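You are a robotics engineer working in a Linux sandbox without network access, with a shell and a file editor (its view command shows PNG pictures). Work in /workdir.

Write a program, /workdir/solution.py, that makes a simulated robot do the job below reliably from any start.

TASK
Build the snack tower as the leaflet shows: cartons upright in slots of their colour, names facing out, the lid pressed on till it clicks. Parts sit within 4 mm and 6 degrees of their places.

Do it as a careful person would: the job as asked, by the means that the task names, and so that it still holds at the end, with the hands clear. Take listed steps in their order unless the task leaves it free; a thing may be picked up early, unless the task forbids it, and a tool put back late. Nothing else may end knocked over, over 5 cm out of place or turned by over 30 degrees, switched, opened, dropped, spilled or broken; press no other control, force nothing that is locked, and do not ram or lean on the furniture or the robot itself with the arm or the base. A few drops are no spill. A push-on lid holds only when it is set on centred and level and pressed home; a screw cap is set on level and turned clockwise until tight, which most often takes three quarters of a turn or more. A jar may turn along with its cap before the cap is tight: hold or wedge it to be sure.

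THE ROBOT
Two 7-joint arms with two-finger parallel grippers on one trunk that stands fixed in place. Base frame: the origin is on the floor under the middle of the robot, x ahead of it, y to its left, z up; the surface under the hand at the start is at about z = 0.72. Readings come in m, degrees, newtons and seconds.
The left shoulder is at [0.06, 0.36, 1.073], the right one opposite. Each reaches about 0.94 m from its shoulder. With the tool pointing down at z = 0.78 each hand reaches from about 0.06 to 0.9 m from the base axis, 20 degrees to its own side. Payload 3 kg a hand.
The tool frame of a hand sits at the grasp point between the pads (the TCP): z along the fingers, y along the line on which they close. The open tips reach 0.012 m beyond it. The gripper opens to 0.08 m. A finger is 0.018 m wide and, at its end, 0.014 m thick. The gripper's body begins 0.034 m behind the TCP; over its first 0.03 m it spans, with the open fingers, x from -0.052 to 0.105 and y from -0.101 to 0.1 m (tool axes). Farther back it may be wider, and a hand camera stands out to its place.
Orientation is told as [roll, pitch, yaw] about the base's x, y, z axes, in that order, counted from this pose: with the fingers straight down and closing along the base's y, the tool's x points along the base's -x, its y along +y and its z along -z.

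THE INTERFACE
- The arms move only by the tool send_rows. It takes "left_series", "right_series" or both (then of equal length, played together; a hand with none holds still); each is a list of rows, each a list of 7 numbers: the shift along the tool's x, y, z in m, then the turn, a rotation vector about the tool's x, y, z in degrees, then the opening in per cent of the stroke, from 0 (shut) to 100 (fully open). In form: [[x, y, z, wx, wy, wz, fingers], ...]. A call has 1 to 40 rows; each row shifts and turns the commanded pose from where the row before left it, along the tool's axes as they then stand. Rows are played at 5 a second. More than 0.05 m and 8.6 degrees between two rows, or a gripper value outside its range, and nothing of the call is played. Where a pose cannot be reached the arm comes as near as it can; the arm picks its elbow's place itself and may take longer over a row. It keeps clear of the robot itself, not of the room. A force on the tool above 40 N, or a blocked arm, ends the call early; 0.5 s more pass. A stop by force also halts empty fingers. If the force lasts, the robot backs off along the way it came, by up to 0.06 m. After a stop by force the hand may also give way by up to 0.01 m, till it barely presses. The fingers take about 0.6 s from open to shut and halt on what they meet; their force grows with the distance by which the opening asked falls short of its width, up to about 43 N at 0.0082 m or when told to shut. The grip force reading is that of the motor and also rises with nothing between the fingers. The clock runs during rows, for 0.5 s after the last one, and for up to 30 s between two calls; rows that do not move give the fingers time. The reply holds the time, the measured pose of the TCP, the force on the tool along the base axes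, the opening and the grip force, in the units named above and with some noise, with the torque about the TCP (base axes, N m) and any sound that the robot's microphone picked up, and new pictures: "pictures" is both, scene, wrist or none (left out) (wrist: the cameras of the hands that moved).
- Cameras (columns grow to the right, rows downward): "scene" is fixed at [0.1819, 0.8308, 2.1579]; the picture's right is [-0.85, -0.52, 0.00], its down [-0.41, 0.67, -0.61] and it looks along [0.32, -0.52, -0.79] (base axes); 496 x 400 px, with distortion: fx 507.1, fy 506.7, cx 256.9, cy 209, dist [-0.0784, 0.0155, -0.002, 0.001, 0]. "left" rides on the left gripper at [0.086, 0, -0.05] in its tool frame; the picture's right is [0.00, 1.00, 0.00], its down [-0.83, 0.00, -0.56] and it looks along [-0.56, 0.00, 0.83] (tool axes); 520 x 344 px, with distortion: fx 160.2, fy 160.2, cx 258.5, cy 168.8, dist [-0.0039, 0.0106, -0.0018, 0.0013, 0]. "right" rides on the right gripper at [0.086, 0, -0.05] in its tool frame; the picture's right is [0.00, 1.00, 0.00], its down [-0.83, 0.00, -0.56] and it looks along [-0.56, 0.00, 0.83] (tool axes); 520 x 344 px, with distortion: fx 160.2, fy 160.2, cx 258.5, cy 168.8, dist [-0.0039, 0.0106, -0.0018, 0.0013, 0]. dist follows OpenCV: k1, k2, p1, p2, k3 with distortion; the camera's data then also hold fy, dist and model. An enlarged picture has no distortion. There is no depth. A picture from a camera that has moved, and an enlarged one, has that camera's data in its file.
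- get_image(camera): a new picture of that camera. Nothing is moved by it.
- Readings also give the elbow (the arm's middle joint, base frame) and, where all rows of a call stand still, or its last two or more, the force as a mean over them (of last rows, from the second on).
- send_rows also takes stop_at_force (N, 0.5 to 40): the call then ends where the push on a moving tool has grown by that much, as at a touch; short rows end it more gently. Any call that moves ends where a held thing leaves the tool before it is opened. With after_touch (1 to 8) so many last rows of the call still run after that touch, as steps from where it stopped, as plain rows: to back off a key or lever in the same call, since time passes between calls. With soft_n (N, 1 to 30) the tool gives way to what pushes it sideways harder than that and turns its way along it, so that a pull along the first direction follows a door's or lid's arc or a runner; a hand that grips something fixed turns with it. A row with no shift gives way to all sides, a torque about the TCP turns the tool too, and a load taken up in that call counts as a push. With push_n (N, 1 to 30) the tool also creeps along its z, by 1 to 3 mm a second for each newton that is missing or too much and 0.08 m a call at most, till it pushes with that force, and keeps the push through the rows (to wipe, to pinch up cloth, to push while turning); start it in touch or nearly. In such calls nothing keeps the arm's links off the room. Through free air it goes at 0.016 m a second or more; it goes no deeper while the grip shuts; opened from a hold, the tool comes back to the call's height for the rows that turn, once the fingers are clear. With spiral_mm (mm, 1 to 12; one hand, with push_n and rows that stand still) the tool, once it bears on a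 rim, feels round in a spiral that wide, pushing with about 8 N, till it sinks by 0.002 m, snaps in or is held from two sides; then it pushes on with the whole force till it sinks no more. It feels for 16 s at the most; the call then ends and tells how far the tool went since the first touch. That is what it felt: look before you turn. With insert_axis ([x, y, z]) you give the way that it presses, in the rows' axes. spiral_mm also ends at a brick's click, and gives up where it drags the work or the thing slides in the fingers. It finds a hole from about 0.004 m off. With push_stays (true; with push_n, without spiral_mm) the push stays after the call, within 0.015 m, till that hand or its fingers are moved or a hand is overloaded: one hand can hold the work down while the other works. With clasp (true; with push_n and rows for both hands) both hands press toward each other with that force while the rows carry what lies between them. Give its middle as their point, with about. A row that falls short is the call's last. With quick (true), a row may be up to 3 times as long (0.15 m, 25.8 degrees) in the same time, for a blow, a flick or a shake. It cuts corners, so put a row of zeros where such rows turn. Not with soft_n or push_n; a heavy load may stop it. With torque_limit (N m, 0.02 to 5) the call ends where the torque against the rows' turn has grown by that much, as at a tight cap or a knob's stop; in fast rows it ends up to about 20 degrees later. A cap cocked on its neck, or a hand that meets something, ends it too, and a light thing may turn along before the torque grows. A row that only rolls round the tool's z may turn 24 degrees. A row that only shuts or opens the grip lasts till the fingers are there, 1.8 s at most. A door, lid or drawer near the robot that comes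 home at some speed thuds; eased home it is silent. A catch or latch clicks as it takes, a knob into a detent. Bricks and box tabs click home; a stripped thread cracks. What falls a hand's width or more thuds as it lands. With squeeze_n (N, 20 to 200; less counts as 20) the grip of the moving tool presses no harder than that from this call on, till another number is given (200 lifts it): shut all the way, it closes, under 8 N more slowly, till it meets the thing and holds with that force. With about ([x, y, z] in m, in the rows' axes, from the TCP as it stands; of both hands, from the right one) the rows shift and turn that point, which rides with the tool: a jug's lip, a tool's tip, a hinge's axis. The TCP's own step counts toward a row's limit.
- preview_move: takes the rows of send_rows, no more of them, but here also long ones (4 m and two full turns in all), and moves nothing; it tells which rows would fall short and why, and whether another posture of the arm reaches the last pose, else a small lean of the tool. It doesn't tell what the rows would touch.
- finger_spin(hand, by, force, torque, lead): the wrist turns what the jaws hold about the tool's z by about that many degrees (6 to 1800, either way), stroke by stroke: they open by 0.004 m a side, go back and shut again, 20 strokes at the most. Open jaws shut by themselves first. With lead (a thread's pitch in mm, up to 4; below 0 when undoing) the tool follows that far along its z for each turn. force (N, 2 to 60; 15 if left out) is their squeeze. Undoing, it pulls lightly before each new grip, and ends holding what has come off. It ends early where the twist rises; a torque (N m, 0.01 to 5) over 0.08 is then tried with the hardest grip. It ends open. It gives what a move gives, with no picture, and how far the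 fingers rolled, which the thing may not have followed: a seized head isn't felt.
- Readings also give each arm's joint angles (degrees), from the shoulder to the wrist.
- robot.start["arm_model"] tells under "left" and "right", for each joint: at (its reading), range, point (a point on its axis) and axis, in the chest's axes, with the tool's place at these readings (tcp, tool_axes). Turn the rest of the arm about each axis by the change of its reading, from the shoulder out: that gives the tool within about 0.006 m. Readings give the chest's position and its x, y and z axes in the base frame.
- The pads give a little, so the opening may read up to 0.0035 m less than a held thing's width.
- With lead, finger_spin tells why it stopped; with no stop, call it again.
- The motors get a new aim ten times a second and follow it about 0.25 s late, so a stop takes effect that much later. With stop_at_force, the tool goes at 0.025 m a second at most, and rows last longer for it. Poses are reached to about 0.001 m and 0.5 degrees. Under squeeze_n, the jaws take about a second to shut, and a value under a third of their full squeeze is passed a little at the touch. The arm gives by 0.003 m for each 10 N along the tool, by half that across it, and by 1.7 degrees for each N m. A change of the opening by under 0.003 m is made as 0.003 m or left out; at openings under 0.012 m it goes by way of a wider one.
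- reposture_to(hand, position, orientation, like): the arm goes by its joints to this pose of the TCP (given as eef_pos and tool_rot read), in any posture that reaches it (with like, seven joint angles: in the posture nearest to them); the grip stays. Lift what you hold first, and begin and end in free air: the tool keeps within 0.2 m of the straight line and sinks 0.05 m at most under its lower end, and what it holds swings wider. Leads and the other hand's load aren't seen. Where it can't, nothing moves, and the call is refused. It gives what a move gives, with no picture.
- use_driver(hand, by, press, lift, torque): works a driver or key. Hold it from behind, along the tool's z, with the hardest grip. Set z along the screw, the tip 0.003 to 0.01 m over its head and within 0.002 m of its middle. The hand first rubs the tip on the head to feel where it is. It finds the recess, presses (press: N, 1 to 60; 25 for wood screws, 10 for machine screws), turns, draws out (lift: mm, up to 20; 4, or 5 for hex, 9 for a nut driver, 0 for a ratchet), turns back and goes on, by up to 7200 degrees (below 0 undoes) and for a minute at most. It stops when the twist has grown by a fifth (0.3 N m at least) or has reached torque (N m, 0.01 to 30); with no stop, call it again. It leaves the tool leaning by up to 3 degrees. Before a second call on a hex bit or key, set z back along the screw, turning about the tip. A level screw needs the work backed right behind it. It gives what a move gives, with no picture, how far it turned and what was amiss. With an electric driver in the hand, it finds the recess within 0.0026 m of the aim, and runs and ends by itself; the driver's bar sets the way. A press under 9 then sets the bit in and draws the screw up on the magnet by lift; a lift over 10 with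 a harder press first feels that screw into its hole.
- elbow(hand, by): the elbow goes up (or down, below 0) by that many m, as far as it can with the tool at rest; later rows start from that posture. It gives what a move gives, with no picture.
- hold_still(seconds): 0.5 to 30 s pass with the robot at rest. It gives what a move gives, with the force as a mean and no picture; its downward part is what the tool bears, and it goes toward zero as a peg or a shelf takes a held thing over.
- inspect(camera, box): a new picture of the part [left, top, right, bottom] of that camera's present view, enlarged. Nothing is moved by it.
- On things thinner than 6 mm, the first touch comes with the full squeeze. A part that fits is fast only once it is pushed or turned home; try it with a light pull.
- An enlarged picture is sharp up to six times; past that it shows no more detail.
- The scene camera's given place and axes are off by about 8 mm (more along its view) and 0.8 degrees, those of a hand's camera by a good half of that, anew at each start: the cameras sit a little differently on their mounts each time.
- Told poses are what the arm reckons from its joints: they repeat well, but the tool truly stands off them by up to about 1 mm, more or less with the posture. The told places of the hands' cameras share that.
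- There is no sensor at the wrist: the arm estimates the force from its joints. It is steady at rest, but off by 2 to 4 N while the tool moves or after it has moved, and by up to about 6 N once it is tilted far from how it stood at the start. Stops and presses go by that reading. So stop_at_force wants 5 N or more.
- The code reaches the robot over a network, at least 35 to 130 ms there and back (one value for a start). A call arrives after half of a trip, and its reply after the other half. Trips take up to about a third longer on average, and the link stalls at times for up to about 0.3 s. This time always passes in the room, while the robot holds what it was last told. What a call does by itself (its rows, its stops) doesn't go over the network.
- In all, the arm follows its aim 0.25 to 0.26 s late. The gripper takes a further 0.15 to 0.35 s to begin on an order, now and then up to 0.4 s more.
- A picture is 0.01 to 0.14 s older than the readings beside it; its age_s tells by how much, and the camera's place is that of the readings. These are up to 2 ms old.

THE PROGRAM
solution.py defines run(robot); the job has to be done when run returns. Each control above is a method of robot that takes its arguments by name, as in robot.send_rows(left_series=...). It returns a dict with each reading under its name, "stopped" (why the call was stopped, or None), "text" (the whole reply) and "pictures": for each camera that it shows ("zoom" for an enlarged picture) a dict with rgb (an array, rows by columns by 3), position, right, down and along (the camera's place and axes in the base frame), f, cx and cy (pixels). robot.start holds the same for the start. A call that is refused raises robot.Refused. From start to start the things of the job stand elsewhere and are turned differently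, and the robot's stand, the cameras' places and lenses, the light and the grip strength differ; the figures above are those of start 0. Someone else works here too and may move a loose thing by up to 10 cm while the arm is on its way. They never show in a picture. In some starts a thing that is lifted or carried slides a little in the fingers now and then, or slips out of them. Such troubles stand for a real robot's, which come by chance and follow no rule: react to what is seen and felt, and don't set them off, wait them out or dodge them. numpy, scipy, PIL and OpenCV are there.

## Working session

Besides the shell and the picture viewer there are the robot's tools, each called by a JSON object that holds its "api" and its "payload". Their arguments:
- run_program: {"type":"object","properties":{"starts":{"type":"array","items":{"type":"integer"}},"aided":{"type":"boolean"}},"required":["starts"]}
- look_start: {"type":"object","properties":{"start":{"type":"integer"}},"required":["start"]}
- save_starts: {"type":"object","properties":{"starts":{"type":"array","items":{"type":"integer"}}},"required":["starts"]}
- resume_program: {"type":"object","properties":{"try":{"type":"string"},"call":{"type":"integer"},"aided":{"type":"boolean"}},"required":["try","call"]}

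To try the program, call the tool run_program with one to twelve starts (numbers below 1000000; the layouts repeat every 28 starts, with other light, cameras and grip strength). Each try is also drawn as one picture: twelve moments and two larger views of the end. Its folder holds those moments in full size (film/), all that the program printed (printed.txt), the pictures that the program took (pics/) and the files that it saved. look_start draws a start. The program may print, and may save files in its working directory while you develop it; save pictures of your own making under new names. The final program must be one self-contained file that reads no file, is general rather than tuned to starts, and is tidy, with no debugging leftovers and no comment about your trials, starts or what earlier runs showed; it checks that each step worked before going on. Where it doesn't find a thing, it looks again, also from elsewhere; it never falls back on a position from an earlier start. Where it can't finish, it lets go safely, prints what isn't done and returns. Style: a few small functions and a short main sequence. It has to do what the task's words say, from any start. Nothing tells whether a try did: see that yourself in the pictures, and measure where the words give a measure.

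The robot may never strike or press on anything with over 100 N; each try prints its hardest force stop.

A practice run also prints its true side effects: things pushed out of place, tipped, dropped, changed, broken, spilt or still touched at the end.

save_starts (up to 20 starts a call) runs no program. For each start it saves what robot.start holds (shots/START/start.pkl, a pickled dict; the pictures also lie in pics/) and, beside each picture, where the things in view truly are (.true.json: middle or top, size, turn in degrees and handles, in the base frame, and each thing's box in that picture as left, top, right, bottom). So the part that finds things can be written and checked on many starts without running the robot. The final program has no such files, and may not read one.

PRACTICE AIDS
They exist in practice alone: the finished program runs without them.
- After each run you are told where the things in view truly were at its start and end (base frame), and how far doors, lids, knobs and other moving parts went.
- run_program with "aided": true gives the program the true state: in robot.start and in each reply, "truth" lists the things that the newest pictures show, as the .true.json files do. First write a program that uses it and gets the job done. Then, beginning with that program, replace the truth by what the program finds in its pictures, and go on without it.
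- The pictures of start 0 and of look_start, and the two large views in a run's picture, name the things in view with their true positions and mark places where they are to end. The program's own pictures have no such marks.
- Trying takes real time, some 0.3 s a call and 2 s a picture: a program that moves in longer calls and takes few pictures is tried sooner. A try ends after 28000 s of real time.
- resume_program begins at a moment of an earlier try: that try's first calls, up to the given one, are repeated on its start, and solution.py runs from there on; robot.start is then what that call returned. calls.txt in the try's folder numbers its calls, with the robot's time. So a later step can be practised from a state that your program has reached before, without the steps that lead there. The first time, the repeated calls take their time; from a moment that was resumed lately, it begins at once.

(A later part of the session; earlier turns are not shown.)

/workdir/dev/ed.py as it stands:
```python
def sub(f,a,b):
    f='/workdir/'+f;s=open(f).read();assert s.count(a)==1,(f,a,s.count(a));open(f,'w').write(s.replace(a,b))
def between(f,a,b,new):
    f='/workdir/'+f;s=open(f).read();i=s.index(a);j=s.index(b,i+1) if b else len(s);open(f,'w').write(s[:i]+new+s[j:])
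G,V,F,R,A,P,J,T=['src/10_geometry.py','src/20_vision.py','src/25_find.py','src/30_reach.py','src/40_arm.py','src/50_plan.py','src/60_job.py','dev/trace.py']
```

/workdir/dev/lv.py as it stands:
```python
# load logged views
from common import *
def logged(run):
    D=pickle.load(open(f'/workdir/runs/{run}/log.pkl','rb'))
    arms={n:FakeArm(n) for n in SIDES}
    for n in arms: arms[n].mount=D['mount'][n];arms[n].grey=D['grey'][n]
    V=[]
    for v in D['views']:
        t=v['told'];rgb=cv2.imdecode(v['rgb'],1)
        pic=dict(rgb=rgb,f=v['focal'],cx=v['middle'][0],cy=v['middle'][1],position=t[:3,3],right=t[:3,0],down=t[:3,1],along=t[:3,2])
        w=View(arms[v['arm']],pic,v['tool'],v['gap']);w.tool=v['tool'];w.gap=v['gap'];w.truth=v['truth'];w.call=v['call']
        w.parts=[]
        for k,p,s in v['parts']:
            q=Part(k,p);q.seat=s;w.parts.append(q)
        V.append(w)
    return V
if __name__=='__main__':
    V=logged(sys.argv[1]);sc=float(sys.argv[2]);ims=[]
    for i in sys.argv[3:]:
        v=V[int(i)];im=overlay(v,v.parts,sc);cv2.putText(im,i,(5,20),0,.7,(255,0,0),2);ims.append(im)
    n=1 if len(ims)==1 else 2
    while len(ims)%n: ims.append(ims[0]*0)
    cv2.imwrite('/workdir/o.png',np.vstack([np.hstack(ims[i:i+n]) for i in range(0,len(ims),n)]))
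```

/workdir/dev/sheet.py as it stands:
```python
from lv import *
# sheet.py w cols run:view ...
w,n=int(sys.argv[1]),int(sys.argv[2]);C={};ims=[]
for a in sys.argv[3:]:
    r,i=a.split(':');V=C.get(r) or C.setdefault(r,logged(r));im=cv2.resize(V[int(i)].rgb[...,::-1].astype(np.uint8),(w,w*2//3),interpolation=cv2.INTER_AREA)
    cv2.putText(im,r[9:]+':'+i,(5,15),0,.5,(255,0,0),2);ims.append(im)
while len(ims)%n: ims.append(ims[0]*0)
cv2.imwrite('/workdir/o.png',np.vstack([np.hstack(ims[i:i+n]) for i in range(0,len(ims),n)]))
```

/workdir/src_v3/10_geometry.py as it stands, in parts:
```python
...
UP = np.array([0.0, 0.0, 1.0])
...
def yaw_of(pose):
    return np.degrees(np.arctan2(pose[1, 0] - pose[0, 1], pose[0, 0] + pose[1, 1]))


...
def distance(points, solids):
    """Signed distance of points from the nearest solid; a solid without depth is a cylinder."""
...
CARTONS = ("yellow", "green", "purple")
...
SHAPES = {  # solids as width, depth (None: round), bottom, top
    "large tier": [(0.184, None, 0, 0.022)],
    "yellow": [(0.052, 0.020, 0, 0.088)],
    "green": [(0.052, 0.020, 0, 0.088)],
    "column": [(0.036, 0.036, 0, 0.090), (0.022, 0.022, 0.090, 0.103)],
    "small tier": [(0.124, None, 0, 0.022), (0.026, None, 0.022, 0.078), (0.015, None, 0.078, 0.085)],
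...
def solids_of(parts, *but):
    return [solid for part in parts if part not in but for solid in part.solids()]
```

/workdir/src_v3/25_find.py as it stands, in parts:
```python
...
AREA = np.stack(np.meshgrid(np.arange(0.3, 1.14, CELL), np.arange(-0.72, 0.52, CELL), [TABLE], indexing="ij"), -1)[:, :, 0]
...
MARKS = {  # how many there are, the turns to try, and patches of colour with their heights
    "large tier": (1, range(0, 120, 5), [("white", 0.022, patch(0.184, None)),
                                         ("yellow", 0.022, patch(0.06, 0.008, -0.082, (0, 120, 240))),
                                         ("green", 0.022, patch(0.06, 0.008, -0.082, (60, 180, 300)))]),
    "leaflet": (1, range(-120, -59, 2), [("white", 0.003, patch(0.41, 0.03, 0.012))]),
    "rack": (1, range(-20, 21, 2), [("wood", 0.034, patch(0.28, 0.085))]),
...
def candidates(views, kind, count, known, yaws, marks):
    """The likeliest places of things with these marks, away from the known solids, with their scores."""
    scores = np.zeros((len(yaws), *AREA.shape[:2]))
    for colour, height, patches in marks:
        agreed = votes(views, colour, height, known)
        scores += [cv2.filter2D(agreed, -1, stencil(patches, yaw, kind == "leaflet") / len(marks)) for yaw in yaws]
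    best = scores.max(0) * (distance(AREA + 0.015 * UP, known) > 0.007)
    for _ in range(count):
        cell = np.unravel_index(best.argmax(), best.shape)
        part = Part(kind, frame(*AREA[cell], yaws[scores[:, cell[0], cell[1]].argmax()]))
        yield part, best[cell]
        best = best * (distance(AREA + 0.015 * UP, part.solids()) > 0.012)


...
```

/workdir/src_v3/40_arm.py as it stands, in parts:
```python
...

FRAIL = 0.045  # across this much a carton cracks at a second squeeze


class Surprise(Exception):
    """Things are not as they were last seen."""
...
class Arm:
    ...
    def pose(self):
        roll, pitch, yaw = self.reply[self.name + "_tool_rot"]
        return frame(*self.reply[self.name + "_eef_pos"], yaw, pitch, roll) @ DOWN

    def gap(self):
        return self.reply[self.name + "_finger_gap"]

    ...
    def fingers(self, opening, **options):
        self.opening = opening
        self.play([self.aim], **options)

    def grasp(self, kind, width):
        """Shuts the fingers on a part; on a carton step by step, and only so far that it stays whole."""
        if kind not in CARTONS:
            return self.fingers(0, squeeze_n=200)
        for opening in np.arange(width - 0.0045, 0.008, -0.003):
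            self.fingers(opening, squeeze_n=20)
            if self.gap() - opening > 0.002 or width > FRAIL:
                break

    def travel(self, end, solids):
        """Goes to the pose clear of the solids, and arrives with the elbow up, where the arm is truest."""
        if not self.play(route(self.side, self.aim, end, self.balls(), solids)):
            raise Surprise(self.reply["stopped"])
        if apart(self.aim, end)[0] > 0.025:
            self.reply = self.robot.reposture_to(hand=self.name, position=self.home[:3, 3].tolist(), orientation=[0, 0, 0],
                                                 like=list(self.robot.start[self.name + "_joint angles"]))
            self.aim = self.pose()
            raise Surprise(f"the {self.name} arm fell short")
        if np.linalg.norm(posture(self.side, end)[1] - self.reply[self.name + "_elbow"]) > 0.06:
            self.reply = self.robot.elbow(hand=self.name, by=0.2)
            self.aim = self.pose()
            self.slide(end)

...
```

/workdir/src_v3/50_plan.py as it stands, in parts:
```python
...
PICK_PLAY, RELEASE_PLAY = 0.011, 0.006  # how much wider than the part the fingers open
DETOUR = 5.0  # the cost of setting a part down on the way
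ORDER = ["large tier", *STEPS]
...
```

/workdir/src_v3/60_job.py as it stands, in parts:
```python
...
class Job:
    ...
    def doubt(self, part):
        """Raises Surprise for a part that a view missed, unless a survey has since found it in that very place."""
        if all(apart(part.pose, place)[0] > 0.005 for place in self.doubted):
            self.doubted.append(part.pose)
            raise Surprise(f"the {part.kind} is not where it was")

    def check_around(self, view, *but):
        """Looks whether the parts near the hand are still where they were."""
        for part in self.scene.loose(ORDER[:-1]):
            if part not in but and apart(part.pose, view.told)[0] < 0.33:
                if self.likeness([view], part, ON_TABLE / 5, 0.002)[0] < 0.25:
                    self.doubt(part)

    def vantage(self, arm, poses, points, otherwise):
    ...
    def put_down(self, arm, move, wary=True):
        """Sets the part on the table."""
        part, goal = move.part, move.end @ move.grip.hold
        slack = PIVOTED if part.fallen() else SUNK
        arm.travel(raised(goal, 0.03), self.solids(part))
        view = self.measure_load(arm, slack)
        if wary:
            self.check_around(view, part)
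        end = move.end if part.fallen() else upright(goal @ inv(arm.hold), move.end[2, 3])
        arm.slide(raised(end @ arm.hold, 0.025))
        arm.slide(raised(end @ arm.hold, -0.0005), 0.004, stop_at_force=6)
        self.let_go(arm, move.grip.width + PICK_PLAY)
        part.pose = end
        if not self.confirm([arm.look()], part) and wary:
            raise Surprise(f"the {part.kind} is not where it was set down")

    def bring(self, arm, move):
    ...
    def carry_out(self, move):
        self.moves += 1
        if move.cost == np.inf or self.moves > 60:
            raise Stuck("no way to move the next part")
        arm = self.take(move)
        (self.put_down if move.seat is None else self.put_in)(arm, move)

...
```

```bash
cd /workdir && cat > dev/t_leaf2.py <<'EOF'
from lv import *
for r in sys.argv[1:]:
    V=logged(r);W=V[:8];P=[v.parts for v in V if v.parts][0];tier=[p for p in P if p.kind=='large tier']
    print(r,'leaf',*['(%.3f %.3f %.0f) %.2f'%(*p.pose[:2,3],yaw_of(p.pose),s) for p,s in candidates(W,'leaflet',3,solids_of(tier),*MARKS['leaflet'][1:])],
      'rack',*['(%.3f %.3f %.0f) %.2f'%(*p.pose[:2,3],yaw_of(p.pose),s) for p,s in candidates(W,'rack',3,solids_of(tier),*MARKS['rack'][1:])],flush=True)
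EOF
cd dev && OMP_NUM_THREADS=1 python3 t_leaf2.py $(cd ../runs; ls -d 033_* 032_* 025_start40 025_start41); python3 sheet.py 520 3 033_start87:0 033_start87:1 033_start87:2 033_start87:3 033_start87:4 033_start87:5 033_start87:6 033_start87:7
```

```text
025_start40 leaf (0.894 -0.108 -90) 0.60 (0.882 -0.114 -86) 0.42 (0.879 -0.234 -94) 0.32 rack (0.666 -0.468 -2) 0.60 (0.819 -0.471 -2) 0.23 (0.996 -0.513 -10) 0.22
025_start41 leaf (0.900 -0.129 -88) 0.61 (0.888 -0.126 -86) 0.43 (0.885 -0.246 -94) 0.27 rack (0.666 -0.468 -2) 0.54 (0.513 -0.483 18) 0.19 (0.819 -0.471 -2) 0.18
032_start56 leaf (0.942 -0.180 -88) 0.57 (0.516 -0.588 -90) 0.43 (0.930 -0.177 -86) 0.38 rack (0.714 -0.519 -2) 0.51 (1.056 -0.561 -6) 0.20 (0.867 -0.528 -6) 0.18
032_start59 leaf (0.900 -0.213 -92) 0.58 (0.465 -0.534 -90) 0.38 (0.888 -0.225 -88) 0.37 rack (0.666 -0.561 -8) 0.41 (0.996 -0.603 -14) 0.25 (0.987 -0.657 2) 0.15
032_start64 leaf (0.945 -0.204 -86) 0.60 (0.933 -0.198 -84) 0.41 (0.516 -0.684 -90) 0.34 rack (0.714 -0.567 -2) 0.44 (1.065 -0.597 -2) 0.23 (0.867 -0.579 -8) 0.21
032_start67 leaf (0.882 -0.126 -88) 0.57 (0.870 -0.126 -84) 0.38 (0.465 -0.654 -90) 0.37 rack (0.663 -0.417 0) 0.56 (0.816 -0.426 -6) 0.22 (0.510 -0.414 -2) 0.19
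033_start84 leaf (0.945 -0.168 -88) 0.57 (0.519 -0.585 -90) 0.43 (0.933 -0.171 -86) 0.37 rack (0.717 -0.516 -2) 0.51 (1.044 -0.558 -10) 0.20 (0.870 -0.528 -8) 0.19
033_start85 leaf (0.951 -0.102 -92) 0.52 (0.939 -0.111 -88) 0.34 (0.933 -0.267 -96) 0.24 rack (0.714 -0.471 -2) 0.54 (0.561 -0.465 -2) 0.22 (0.876 -0.483 -12) 0.20
033_start86 leaf (0.888 -0.024 -90) 0.45 (0.876 -0.033 -84) 0.30 (0.876 -0.144 -94) 0.28 rack (0.663 -0.366 2) 0.46 (0.816 -0.378 -14) 0.16 (0.510 -0.366 -2) 0.15
033_start87 leaf (0.900 -0.207 -92) 0.60 (0.465 -0.417 -90) 0.54 (0.888 -0.225 -88) 0.39 rack (0.666 -0.567 -2) 0.51 (0.996 -0.603 -8) 0.25 (0.822 -0.579 -6) 0.17
033_start88 leaf (0.834 -0.168 -90) 0.58 (0.822 -0.165 -88) 0.42 (0.417 -0.456 -90) 0.40 rack (0.615 -0.519 -2) 0.54 (0.963 -0.588 -18) 0.22 (0.768 -0.525 -2) 0.18
033_start89 leaf (0.843 -0.150 -88) 0.58 (0.831 -0.147 -86) 0.36 (0.417 -0.585 -90) 0.30 rack (0.615 -0.468 0) 0.53 (0.948 -0.516 -2) 0.18 (0.768 -0.474 -4) 0.18
033_start90 leaf (0.951 -0.120 -90) 0.58 (0.519 -0.501 -92) 0.47 (0.939 -0.126 -88) 0.37 rack (0.714 -0.567 -2) 0.48 (1.047 -0.597 -6) 0.23 (0.867 -0.576 -6) 0.20
033_start91 leaf (0.834 -0.123 -86) 0.53 (0.822 -0.117 -84) 0.34 (0.414 -0.690 -90) 0.32 rack (0.615 -0.516 -2) 0.56 (0.948 -0.558 -10) 0.24 (0.768 -0.528 -6) 0.20
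033_start92 leaf (0.945 -0.195 -86) 0.58 (0.933 -0.192 -86) 0.41 (0.516 -0.657 -90) 0.29 rack (0.714 -0.570 -2) 0.41 (1.035 -0.603 -8) 0.20 (0.867 -0.579 -6) 0.19
033_start93 leaf (0.945 -0.048 -92) 0.59 (0.933 -0.060 -90) 0.42 (0.513 -0.639 -90) 0.29 rack (0.711 -0.417 2) 0.56 (0.558 -0.420 2) 0.22 (0.873 -0.426 -6) 0.20
033_start94 leaf (0.894 -0.141 -88) 0.60 (0.882 -0.141 -84) 0.41 (0.468 -0.555 -90) 0.31 rack (0.663 -0.564 -2) 0.50 (0.999 -0.603 -14) 0.22 (0.822 -0.576 -6) 0.18
033_start95 leaf (0.882 -0.126 -88) 0.57 (0.870 -0.123 -84) 0.40 (0.870 -0.234 -94) 0.33 rack (0.666 -0.417 0) 0.54 (0.513 -0.420 2) 0.21 (0.819 -0.414 2) 0.19
```

View /workdir/o.png

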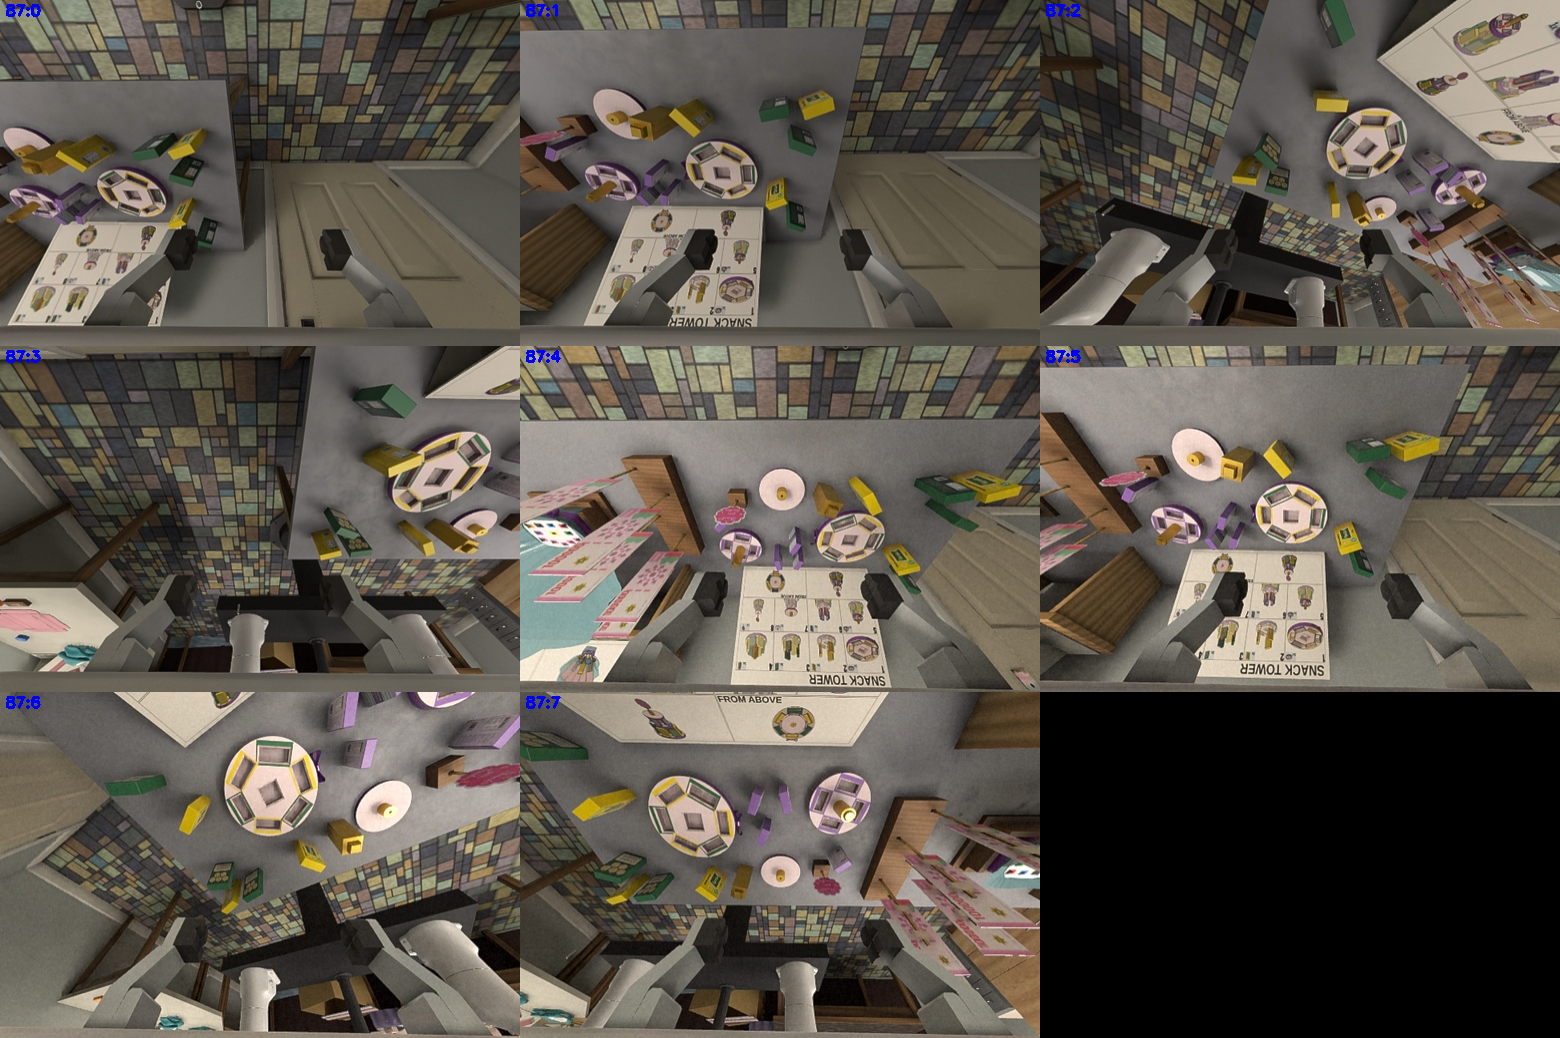

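```bash
cd /workdir && python3 - <<'EOF'
exec(open('dev/ed.py').read())
between(A,'    def grasp(self','    def travel(','''    def grasp(self, kind, width):
        """Shuts the fingers on a part; on a carton only so far that it stays whole, and step by step if held askew."""
        if kind not in CARTONS:
            return self.fingers(0, squeeze_n=200)
        square = max(size for size in SHAPES[kind][0][:2] if size < width + 0.0005)
        for size in np.arange(square, width + 0.002, 0.003)[::-1]:
            self.fingers(size - 0.0045, squeeze_n=20)
            if self.gap() - self.opening > 0.0013:
                break

''')
sub(A,'''FRAIL = 0.045  # across this much a carton cracks at a second squeeze


''','\n')
sub(P,'''DETOUR = 5.0''','''FRAIL = 0.045  # across this much a carton may crack at a second squeeze
DETOUR = 5.0''')
sub(F,'''    best = scores.max(0) * (distance(AREA + 0.015 * UP, known) > 0.007)
''','''    best = scores.max(0) * (distance(AREA + 0.015 * UP, known) > 0.007)
    if kind == "leaflet":  # it stands behind the parts
        best *= AREA[..., 0] > np.mean([pose[0, 3] for pose, _ in known])
''')
sub(J,'''            raise Surprise(f"the {part.kind} is not where it was set down")
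''','''            self.doubt(part)
''')
sub(J,'self.moves > 60','self.moves > 45')
EOF
head -12 src/40_arm.py
grep -n -B12 -A22 "RAISED" runs/033_start88/log.txt | cut -c1-230 | head -120
```

```text
# ---------------------------------------------------------------- moving


class Surprise(Exception):
    """Things are not as they were last seen."""


class Stuck(Exception):
    """The job can't go on."""


def glide(side, start, end, step=0.03, turn=7.5):
91- 222.2   view 33 call 120 left (0.6874 -0.0919 0.8246 y-30.8 t4.4) gap 0.019 elb 12 aimerr [0.3 0.2 0.1 | 0.0 -0.0 0.0]
92- 222.2     fit measure_load green 0.93 [0.1 -0.9 -0.0 | -0.2 0.0 0.3] ERR [-5.7  2.9 -0.2] yaw -0 tilt 4/0
93- 222.2     hold change [0.1 -0.9 -0.0 | -0.2 0.0 0.3] ERR [-5.7  2.9 -0.2] yaw -0 tilt 4/0
94- 224.8     !call 122 left stopped: stopped in row 5 (left hand): the force on the tool changed by as much as was asked; the commanded pose now lies on the row's line, as far along as the tool got heard: None F [-0.2, -0.8, -1.0
95- 225.7   view 34 call 124 left (0.6849 -0.0956 0.8249 y-31.1 t4.4) gap 0.019 elb 11 aimerr [0.2 -0.5 -0.2 | -0.0 -0.0 -0.1]
96- 225.7     fit measure_load green 0.93 [-0.1 0.5 -0.0 | 0.2 -0.0 -0.7] ERR [-5.1  3.8  0.1] yaw -1 tilt 4/0
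97- 225.7     hold change [-0.1 0.5 -0.0 | 0.2 -0.0 -0.7] ERR [-5.1  3.8  0.1] yaw -1 tilt 4/0
98- 228.2     !call 126 left stopped: stopped in row 5 (left hand): the force on the tool changed by as much as was asked; the commanded pose now lies on the row's line, as far along as the tool got heard: None F [0.1, 0.2, -0.1] 
99- 229.2   view 35 call 128 left (0.6895 -0.0964 0.8245 y-30.1 t4.3) gap 0.019 elb 11 aimerr [0.4 0.1 0.2 | -0.0 -0.0 -0.0]
100- 229.2     fit measure_load green 0.96 [0.6 -0.4 0.1 | -0.2 0.1 0.4] ERR [-4.3  3.1 -0.2] yaw -1 tilt 3/0
101- 229.2     hold change [0.6 -0.4 0.1 | -0.2 0.1 0.4] ERR [-4.3  3.1 -0.2] yaw -1 tilt 3/0
102- 231.8     !call 130 left stopped: stopped in row 4 (left hand): the force on the tool changed by as much as was asked; the commanded pose now lies on the row's line, as far along as the tool got heard: None F [0.8, 1.1, -0.4]
103: 232.8 RAISED Surprise the green did not go in
104- 232.8 empty_hands call 131
105- 232.8 put_down call 131
106- 237.7   view 36 call 133 left (0.7594 0.1130 0.8264 y46.4 t0.1) gap 0.019 elb 20 aimerr [-0.6 -0.1 -0.3 | -0.1 -0.0 0.4]
107- 237.7     fit measure_load green 0.85 [0.0 0.2 0.9 | 0.1 -0.1 0.2] ERR [-3.7 -3.7  0.9] yaw -0 tilt 1/4
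108- 237.7     hold change [0.0 0.2 0.9 | 0.1 -0.1 0.2] ERR [-3.7 -3.7  0.9] yaw -0 tilt 1/4
109- 243.6   view 37 call 138 left (0.7547 0.1082 0.8399 y46.9 t4.7) gap 0.0312 elb 26 aimerr [0.4 0.4 -0.5 | 0.0 -0.1 0.0]
110- 243.6     fit confirm green 0.92 [9.2 -1.1 0.0 | 0.0 0.0 0.3] ERR [0.5 0.4 0. ] yaw -0 tilt 0/0
111- 243.6 survey call 138
112- 248.9   view 38 call 141 left (0.5203 0.2804 1.0396 y0.1 t0.1) gap 0.0801 elb 15 aimerr [-0.2 0.3 0.3 | -0.1 0.0 -0.1]
113- 251.3   view 39 call 143 left (0.6004 0.0602 1.0407 y0.1 t0.1) gap 0.0801 elb 2 aimerr [-0.3 0.2 -0.5 | -0.1 0.1 -0.1]
114- 256.7   view 40 call 145 left (0.7503 0.0807 1.0403 y-149.9 t0.2) gap 0.0801 elb 20 aimerr [0.5 -0.3 -0.2 | -0.0 -0.1 -0.1]
115- 259.1   view 41 call 147 left (0.8001 0.3006 1.0397 y-179.7 t0.3) gap 0.0801 elb 23 aimerr [0.1 -0.5 0.2 | -0.2 0.0 -0.2]
116- 268.9   view 42 call 150 right (0.5204 -0.2791 1.0405 y-0.0 t0.1) gap 0.0801 elb 12 aimerr [-0.3 0.7 -0.4 | -0.1 0.1 0.0]
117- 271.7   view 43 call 152 right (0.6005 -0.0591 1.0414 y-0.0 t0.2) gap 0.0801 elb 0 aimerr [-0.4 0.7 -1.0 | -0.1 0.1 0.0]
118- 277.1   view 44 call 154 right (0.7506 -0.0800 1.0409 y149.8 t0.0) gap 0.0801 elb 22 aimerr [0.4 -0.2 -0.7 | 0.0 0.0 0.1]
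119- 279.9   view 45 call 156 right (0.8005 -0.2996 1.0393 y-180.0 t0.1) gap 0.0801 elb 26 aimerr [0.4 -0.3 0.5 | 0.1 0.1 -0.0]
120- 279.9 stand_up call 156
121- 279.9 take green cost 0.0 side 1 tilt 0 w20 (0.7585 0.1114 0.7200 y47.0 t0.0) -> 2 (0.6861 0.0208 0.7260 y-151.4 t0.0) call 156
122- 295.5   view 46 call 159 left (0.7580 0.1110 0.8408 y47.0 t0.1) gap 0.032 elb 38 aimerr [0.4 0.1 0.1 | -0.0 -0.1 -0.0]
123- 295.5     fit confirm green 1.00 [0.6 0.1 0.0 | 0.0 0.0 -0.3] ERR [-0.3 -0.1  0. ] yaw -0 tilt 0/0
124- 300.4 put_in call 162
125- 309.6     elbow left [0.318, 0.279, 1.257] [10.8, 42.0, 22.4, 85.8, -17.8, 55.8, -112.9]
```

```bash
cd /workdir && grep -n -B8 -A12 "RAISED" runs/033_start95/log.txt | cut -c1-200 | head -60; grep -h "MOVED\|RAISED" runs/033_*/log.txt | grep -v "set down" | cut -c1-160
```

```text
74- 211.1     hold change [-0.0 -0.2 -0.3 | -0.1 0.0 0.4] ERR [ 1.   1.4 -0.1] yaw 0 tilt 0/0
75- 218.8   view 29 call 102 left (0.7599 -0.0245 0.8496 y29.6 t9.9) gap 0.0256 elb 50 aimerr [-0.4 -0.1 -0.2 | -0.1 0.1 -0.0]
76- 218.8     fit put_in yellow 0.84 [0.5 0.3 -0.3 | 0.3 -0.4 -0.9] ERR [ 1.5  1.3 -0.3] yaw 0 tilt 0/0
77- 218.8 take green cost 0.0 side 1 tilt 0 w20 (0.7873 0.1721 0.7200 y100.0 t0.0) -> 2 (0.6943 0.0877 0.7260 y-150.0 t0.0) call 102
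78- 223.3   view 30 call 104 left (0.7881 0.1723 0.8411 y-80.2 t0.3) gap 0.0308 elb 21 aimerr [0.0 0.6 -0.1 | 0.1 0.2 0.1]
79- 223.3     fit confirm green 0.99 [-0.6 0.2 0.0 | 0.0 0.0 0.0] ERR [0.2 0.5 0. ] yaw -0 tilt 0/0
80- 228.8 put_in call 107
81- 230.2     !call 108 left stopped: stopped in row 4 (left hand): the held thing left the tool; the commanded pose is now the measured one heard: None F [1.1, 2.5, -2.2] [0.7875, 0.1713, 0.8891] gap
82: 230.2 RAISED Surprise stopped in row 4 (left hand): the held thing left the tool; the commanded pose is now the measured one
83- 230.2 empty_hands call 108
84- 230.2 survey call 108
85- 235.4   view 31 call 111 left (0.5193 0.2797 1.0397 y0.2 t0.1) gap 0.0798 elb 18 aimerr [0.5 -0.2 0.2 | -0.1 0.0 -0.1]
86- 238.0   view 32 call 113 left (0.5993 0.0594 1.0396 y-0.1 t0.2) gap 0.0798 elb 10 aimerr [0.5 -0.5 0.3 | -0.1 -0.0 0.1]
87- 242.8   view 33 call 115 left (0.7499 0.0799 1.0393 y-150.0 t0.0) gap 0.0798 elb 16 aimerr [-0.1 0.0 0.5 | 0.0 0.0 -0.0]
88- 245.7   view 34 call 117 left (0.8003 0.2999 1.0396 y-179.9 t0.2) gap 0.0798 elb 16 aimerr [0.2 0.1 0.3 | -0.1 0.0 -0.1]
89- 255.5   view 35 call 120 right (0.5194 -0.2796 1.0400 y0.2 t0.1) gap 0.08 elb 6 aimerr [0.4 0.3 0.0 | -0.1 0.0 -0.1]
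90- 258.0   view 36 call 122 right (0.5995 -0.0595 1.0402 y0.2 t0.1) gap 0.08 elb 5 aimerr [0.4 0.4 -0.1 | -0.1 0.0 -0.1]
91- 262.9   view 37 call 124 right (0.7495 -0.0797 1.0399 y150.1 t0.1) gap 0.08 elb 30 aimerr [-0.4 -0.0 0.1 | -0.1 0.0 -0.1]
92- 265.3   view 38 call 126 right (0.7994 -0.3005 1.0396 y-180.0 t0.4) gap 0.08 elb 34 aimerr [-0.5 0.4 0.3 | 0.3 0.1 -0.0]
93- 265.3 stand_up call 126
94- 265.3 take green cost 0.0 side 1 tilt 0 w20 (0.7866 0.1711 0.7200 y103.1 t0.0) -> 2 (0.6936 0.0871 0.7260 y-150.0 t0.0) call 126
--
150- 391.8   view 55 call 199 left (0.7257 0.0307 0.8493 y-179.9 t0.6) gap 0.042 elb 50 aimerr [-0.2 0.3 0.1 | 0.0 -0.1 -0.1]
151- 391.8     fit put_in column 0.82 [-0.6 0.2 0.2 | 0.0 -0.1 0.6] ERR [0.4 2.1 0.7] yaw -180 tilt 0/0
152- 391.8 take small tier cost 0.0 side -1 tilt 0 w26 (0.7362 -0.2642 0.7200 y4.0 t0.0) -> 0 (0.7262 0.0314 0.8160 y-90.1 t0.0) call 199
153- 406.1   view 56 call 202 right (0.7360 -0.2646 0.8264 y124.0 t0.2) gap 0.038 elb 40 aimerr [0.1 0.3 0.5 | -0.2 0.1 0.0]
154- 406.1     fit confirm small tier 0.21 [-0.7 1.4 0.0 | 0.0 0.0 -4.5] ERR [-58.5  25.2   0.5] yaw 176 tilt 0/0
155- 407.7   view 57 call 204 right (0.7360 -0.2646 0.8265 y124.0 t0.2) gap 0.038 elb 40 aimerr [0.1 0.3 0.4 | -0.2 0.1 0.0]
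156- 409.6   view 58 call 206 right (0.7730 -0.2392 0.8562 y124.0 t0.2) gap 0.038 elb 37 aimerr [-0.1 0.4 0.6 | -0.2 0.1 0.0]
157- 411.2     fit confirm small tier 0.21 [-0.4 1.4 0.0 | 0.0 0.0 -3.8] ERR [-58.3  25.1   0.5] yaw 177 tilt 0/0
158: 411.2 RAISED Surprise the small tier is not where it was
159- 411.2 empty_hands call 207
160- 411.2 survey call 207
161- 418.0   view 59 call 210 right (0.5197 -0.2803 1.0392 y0.0 t0.3) gap 0.0796 elb 18 aimerr [0.2 -0.2 0.6 | -0.1 -0.2 -0.0]
162- 420.9   view 60 call 212 right (0.5989 -0.0600 1.0392 y0.1 t0.2) gap 0.0796 elb 27 aimerr [0.8 0.0 0.6 | -0.0 -0.1 -0.1]
163- 427.6     elbow right [0.3129, -0.2781, 1.263] [14.1, 40.1, 12.5, 65.0, -8.1, 75.9, -124.3]
164- 428.6   view 61 call 216 right (0.7502 -0.0809 1.0397 y150.0 t0.3) gap 0.0796 elb 20 aimerr [0.5 0.5 0.2 | -0.0 0.2 0.0]
165- 431.0   view 62 call 218 right (0.8006 -0.3003 1.0400 y-179.8 t0.3) gap 0.0796 elb 23 aimerr [0.4 0.2 0.0 | 0.1 0.2 -0.2]
166- 441.0   view 63 call 221 left (0.5189 0.2802 1.0399 y0.1 t0.2) gap 0.08 elb 27 aimerr [0.8 0.2 0.1 | 0.1 0.1 -0.1]
167- 443.4   view 64 call 223 left (0.5989 0.0604 1.0400 y0.2 t0.0) gap 0.08 elb 41 aimerr [0.8 0.3 0.0 | 0.0 0.0 -0.1]
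168- 450.3     elbow left [0.3069, 0.266, 1.2649] [19.8, 39.4, 3.5, 65.4, -2.2, 75.2, -126.9]
169- 451.3   view 65 call 227 left (0.7500 0.0810 1.0397 y-150.0 t0.1) gap 0.08 elb 5 aimerr [0.4 -0.6 0.2 | -0.1 0.0 0.0]
170- 453.7   view 66 call 229 left (0.7997 0.3010 1.0401 y179.8 t0.1) gap 0.08 elb 6 aimerr [-0.2 -0.7 -0.1 | 0.1 0.0 0.1]
 539.2 RAISED Surprise the green is not where it was
 232.8 RAISED Surprise the green did not go in
  96.0 RAISED Surprise stopped in row 4 (left hand): the held thing left the tool; the commanded pose is now the measured one
 230.2 RAISED Surprise stopped in row 4 (left hand): the held thing left the tool; the commanded pose is now the measured one
 411.2 RAISED Surprise the small tier is not where it was
```

```bash
cd /workdir && sed -n 68,92p runs/033_start88/log.txt | cut -c1-190; cd dev; python3 lv.py 033_start88 1.5 27 28 29 30
```

```text
 199.1     fit measure_load green 0.96 [0.1 0.4 0.5 | 0.2 -0.0 -0.3] ERR [-1.   0.9  0.2] yaw -0 tilt 0/0
 199.1     hold change [0.1 0.4 0.5 | 0.2 -0.0 -0.3] ERR [-1.   0.9  0.2] yaw -0 tilt 0/0
 199.1     fit confirm large tier 0.90 [0.5 0.3 0.0 | 0.0 0.0 -0.0] ERR [ 0.3 -0.1  0. ] yaw -0 tilt 0/0
 203.7   view 28 call 100 left (0.6831 -0.0920 0.8320 y-31.2 t0.3) gap 0.019 elb 10 aimerr [0.1 -0.1 0.4 | -0.1 -0.2 0.0]
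 203.7     fit measure_load green 1.00 [0.1 0.4 -0.3 | 0.2 -0.0 -0.1] ERR [-0.4  0.3  0.1] yaw -1 tilt 0/1
 203.7     hold change [0.1 0.4 -0.3 | 0.2 -0.0 -0.1] ERR [-0.4  0.3  0.1] yaw -1 tilt 0/1
 206.7     !call 102 left stopped: stopped in row 6 (left hand): the force on the tool changed by as much as was asked; the commanded pose now lies on the row's line, as far along as the too
 207.6   view 29 call 104 left (0.6829 -0.0924 0.8215 y-31.2 t0.5) gap 0.019 elb 11 aimerr [-0.1 -0.4 0.3 | 0.0 0.3 -0.0]
 207.6     fit measure_load green 0.97 [-3.0 -0.8 -0.1 | -0.4 1.5 -0.1] ERR [-1.8  1.4  1. ] yaw -1 tilt 1/2
 207.6     hold change [-3.0 -0.8 -0.1 | -0.4 1.5 -0.1] ERR [-1.8  1.4  1. ] yaw -1 tilt 1/2
 210.2     !call 106 left stopped: stopped in row 5 (left hand): the force on the tool changed by as much as was asked; the commanded pose now lies on the row's line, as far along as the too
 211.2   view 30 call 108 left (0.6840 -0.0923 0.8244 y-31.2 t1.2) gap 0.019 elb 11 aimerr [-0.1 -0.0 -0.4 | -0.0 -0.1 -0.1]
 211.2     fit measure_load green 0.97 [-4.3 0.2 -0.1 | 0.1 1.8 -0.2] ERR [-4.2  2.8  0.8] yaw -1 tilt 0/2
 211.2     hold change [-4.3 0.2 -0.1 | 0.1 1.8 -0.2] ERR [-4.2  2.8  0.8] yaw -1 tilt 0/2
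 214.0     !call 110 left stopped: stopped in row 5 (left hand): the force on the tool changed by as much as was asked; the commanded pose now lies on the row's line, as far along as the too
 215.0   view 31 call 112 left (0.6870 -0.0945 0.8242 y-30.3 t3.4) gap 0.019 elb 11 aimerr [0.3 -0.2 0.6 | 0.0 -0.0 -0.0]
 215.0     fit measure_load green 0.94 [0.2 0.3 -0.0 | 0.1 0.1 -0.0] ERR [-3.9  1.9  0.4] yaw -1 tilt 3/0
 215.0     hold change [0.2 0.3 -0.0 | 0.1 0.1 -0.0] ERR [-3.9  1.9  0.4] yaw -1 tilt 3/0
 217.7     !call 114 left stopped: stopped in row 5 (left hand): the force on the tool changed by as much as was asked; the commanded pose now lies on the row's line, as far along as the too
 218.6   view 32 call 116 left (0.6835 -0.0923 0.8244 y-30.8 t3.4) gap 0.019 elb 11 aimerr [0.3 -0.2 0.2 | -0.0 0.0 -0.0]
 218.6     fit measure_load green 0.94 [-2.7 0.6 0.1 | 0.1 1.0 -0.1] ERR [-4.8  3.6  0.7] yaw -1 tilt 3/1
 218.6     hold change [-2.7 0.6 0.1 | 0.1 1.0 -0.1] ERR [-4.8  3.6  0.7] yaw -1 tilt 3/1
 221.2     !call 118 left stopped: stopped in row 5 (left hand): the force on the tool changed by as much as was asked; the commanded pose now lies on the row's line, as far along as the too
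 222.2   view 33 call 120 left (0.6874 -0.0919 0.8246 y-30.8 t4.4) gap 0.019 elb 12 aimerr [0.3 0.2 0.1 | 0.0 -0.0 0.0]
 222.2     fit measure_load green 0.93 [0.1 -0.9 -0.0 | -0.2 0.0 0.3] ERR [-5.7  2.9 -0.2] yaw -0 tilt 4/0
```

View /workdir/o.png

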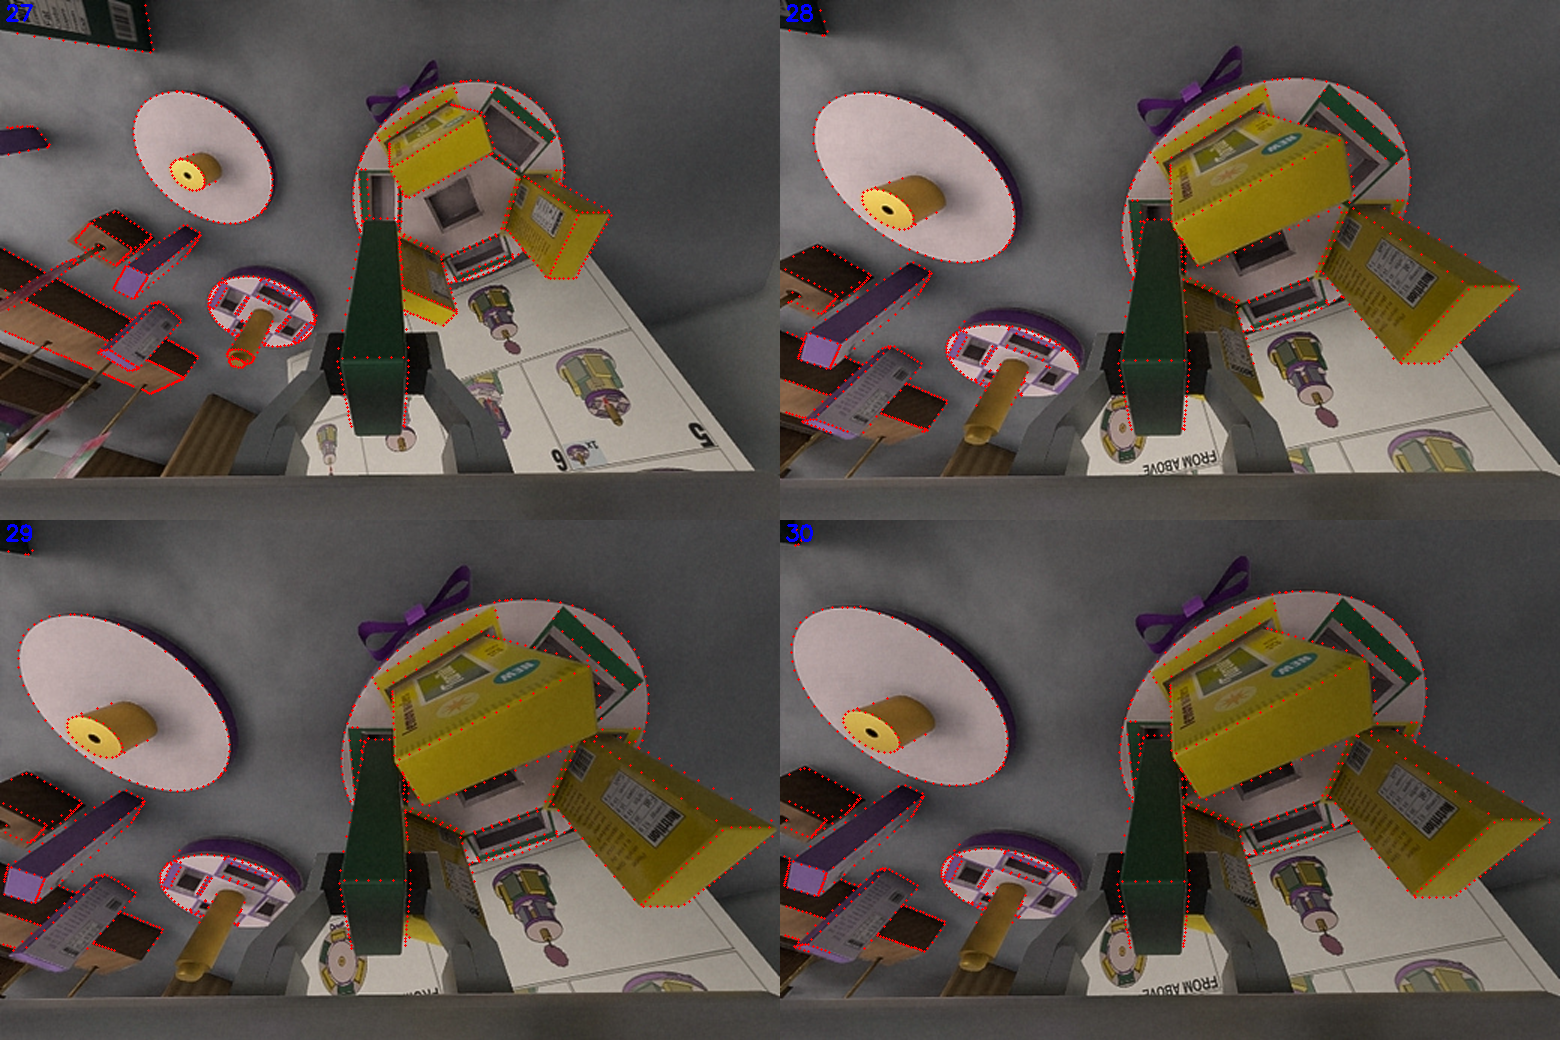

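```bash
cd /workdir && cat > dev/retries.py <<'EOF'
import sys
for r in sys.argv[1:]:
    o=[];k=None;n=0
    for l in list(open(f'{r}/log.txt'))+['0 take end 0 0 0 0 0 0 0']:
        w=l.split()
        if w[1:2]==['take']:
            if k and n>2 and seat: o.append('%s:%d'%(k,n-2))
            k=w[2]+w[9 if w[2]!='small' else 10];n=0;seat='None' not in l
        if 'hold change' in l: n+=1
    print(r.split('/')[-1],*o)
EOF
python3 dev/retries.py runs/033_* runs/032_* runs/025_* runs/021_*
```

```text
033_start84 yelloww52:1 greenw20:7
033_start85 yelloww20:1
033_start86
033_start87
033_start88 greenw20:8
033_start89
033_start90
033_start91
033_start92
033_start93
033_start94 greenw20:1
033_start95 yelloww52:1 yelloww52:1 columnw36:1
032_start56
032_start59
032_start64
032_start67
025_start28
025_start30 yelloww20:1
025_start31 columnw36:1
025_start32
025_start33
025_start34
025_start36
025_start37
025_start38 greenw20:8
025_start39
025_start40
025_start41
021_start29 yelloww20:8 greenw20:3 greenw20:1
021_start35 yelloww52:3 greenw20:1 greenw20:3 purplew38:3
```

```bash
cd /workdir && f(){ awk -v a=$2 '/take green/{n++} n==a' runs/$1/log.txt | grep -v "hold change" | sed -e 's/stopped: stopped in row/ROW/; s/(.* hand): the force.*heard//' | cut -c1-170 | head -$3; }; python3 - <<'EOF'
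import re
for r in ['033_start84','025_start38','033_start94']:
    n=0;c={}
    for l in open(f'/workdir/runs/{r}/log.txt'):
        if ' take green' in l: n+=1
        elif ' take ' in l and n: break
        if 'hold change' in l and n: c[n]=c.get(n,0)+1
    print(r,c)
EOF
f 033_start84 1 14; f 033_start84 2 34;  grep "call 102" runs/033_start88/log.txt
```

```text
033_start84 {1: 2, 2: 2, 3: 1, 4: 9}
025_start38 {1: 10, 2: 2, 3: 2, 4: 2}
033_start94 {1: 3, 2: 2, 3: 2}
 214.3 take green cost 0.0 side 1 tilt 0 w20 (0.8032 0.1016 0.7200 y74.8 t0.0) -> 2 (0.7467 -0.0260 0.7260 y-167.1 t0.0) call 97
 227.9   view 29 call 100 left (0.8018 0.1013 0.8397 y-105.1 t0.2) gap 0.031 elb 39 aimerr [-0.5 -1.0 1.0 | 0.0 0.1 -0.1]
 227.9     fit confirm green 0.93 [-1.1 -0.8 0.0 | 0.0 0.0 0.5] ERR [ 0.8 -0.7  0. ] yaw 0 tilt 0/0
 233.5 put_in call 103
 239.1   view 30 call 105 left (0.7464 -0.0260 0.8984 y12.5 t0.2) gap 0.0183 elb 11 aimerr [0.2 0.0 -0.3 | -0.0 0.1 0.3]
 239.1     fit measure_load green 0.94 [-0.1 -1.0 -0.9 | -0.1 0.1 0.2] ERR [ 1.1  0.9 -1.5] yaw -0 tilt 0/0
 239.1     fit confirm large tier 0.88 [0.4 0.0 0.0 | 0.0 0.0 -0.1] ERR [0.5 1.  0. ] yaw -0 tilt 0/0
 243.7   view 31 call 108 left (0.7463 -0.0276 0.8335 y12.5 t0.2) gap 0.0183 elb 12 aimerr [0.5 -0.2 0.3 | -0.1 0.1 0.1]
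 243.7     fit measure_load green 0.93 [-0.0 -0.6 0.4 | -0.2 0.0 -0.1] ERR [ 0.9  1.8 -2. ] yaw -0 tilt 0/0
 251.6   view 32 call 114 left (0.7465 -0.0278 0.8476 y12.9 t0.2) gap 0.0262 elb 12 aimerr [0.2 -0.0 0.0 | 0.0 -0.1 -0.1]
 251.6     fit put_in green 0.77 [0.8 0.2 -0.3 | -1.0 0.2 -0.8] ERR [-0.1  0.6 -0.3] yaw -1 tilt 0/1
 251.6 take green cost 0.7 side 1 tilt 10 w20 (0.6973 0.1526 0.7200 y-84.0 t0.0) -> 0 (0.7134 -0.1339 0.7260 y-47.2 t0.0) call 114
 256.9     elbow left [0.315, 0.326, 1.274] [2.7, 37.7, 15.1, 102.6, 0.7, 36.9, -70.1]
 257.9   view 33 call 118 left (0.6974 0.1527 0.8409 y-83.9 t9.9) gap 0.0313 elb 41 aimerr [0.0 0.1 0.1 | 0.2 0.1 -0.1]
 257.9     fit confirm green 0.84 [0.9 0.6 0.0 | 0.0 0.0 -0.2] ERR [ 1.  -0.2  0. ] yaw 1 tilt 0/0
 257.9     colour green 0.58 1
 257.9     colour green 0.43 1
 263.6 put_in call 121
 268.0   view 34 call 123 left (0.7123 -0.1339 0.8975 y-47.4 t10.2) gap 0.0186 elb 11 aimerr [0.6 -0.6 0.3 | -0.1 -0.2 0.2]
 268.0     fit measure_load green 0.99 [-0.0 0.7 -1.0 | -0.1 0.0 -0.1] ERR [ 1.1  0.6 -0.5] yaw -0 tilt 0/0
 268.0     fit confirm large tier 0.86 [0.6 0.3 0.0 | 0.0 0.0 -0.1] ERR [0.6 0.3 0. ] yaw -0 tilt 0/0
 272.5   view 35 call 126 left (0.7125 -0.1346 0.8345 y-47.4 t10.2) gap 0.0186 elb 12 aimerr [0.3 0.0 -0.5 | -0.0 -0.1 0.1]
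 272.5     fit measure_load green 0.97 [0.1 0.6 -0.2 | 0.3 -0.0 -0.2] ERR [ 0.6  0.1 -0.6] yaw -1 tilt 0/0
 280.0   view 36 call 132 left (0.7123 -0.1353 0.8483 y-46.8 t9.9) gap 0.0256 elb 11 aimerr [-0.0 -0.3 -0.0 | 0.1 0.0 -0.1]
 280.0     fit put_in green 0.85 [-1.5 0.0 -0.3 | 0.0 0.3 -1.7] ERR [ 0.6  1.5 -0.3] yaw -2 tilt 0/0
 206.7     !call 102 left stopped: stopped in row 6 (left hand): the force on the tool changed by as much as was asked; the commanded pose now lies on the row's line, as far along as the tool got heard: None F [-0.2, 0.6, -0.7] [0.683, -0.0919, 0.8139] gap 0.019
```

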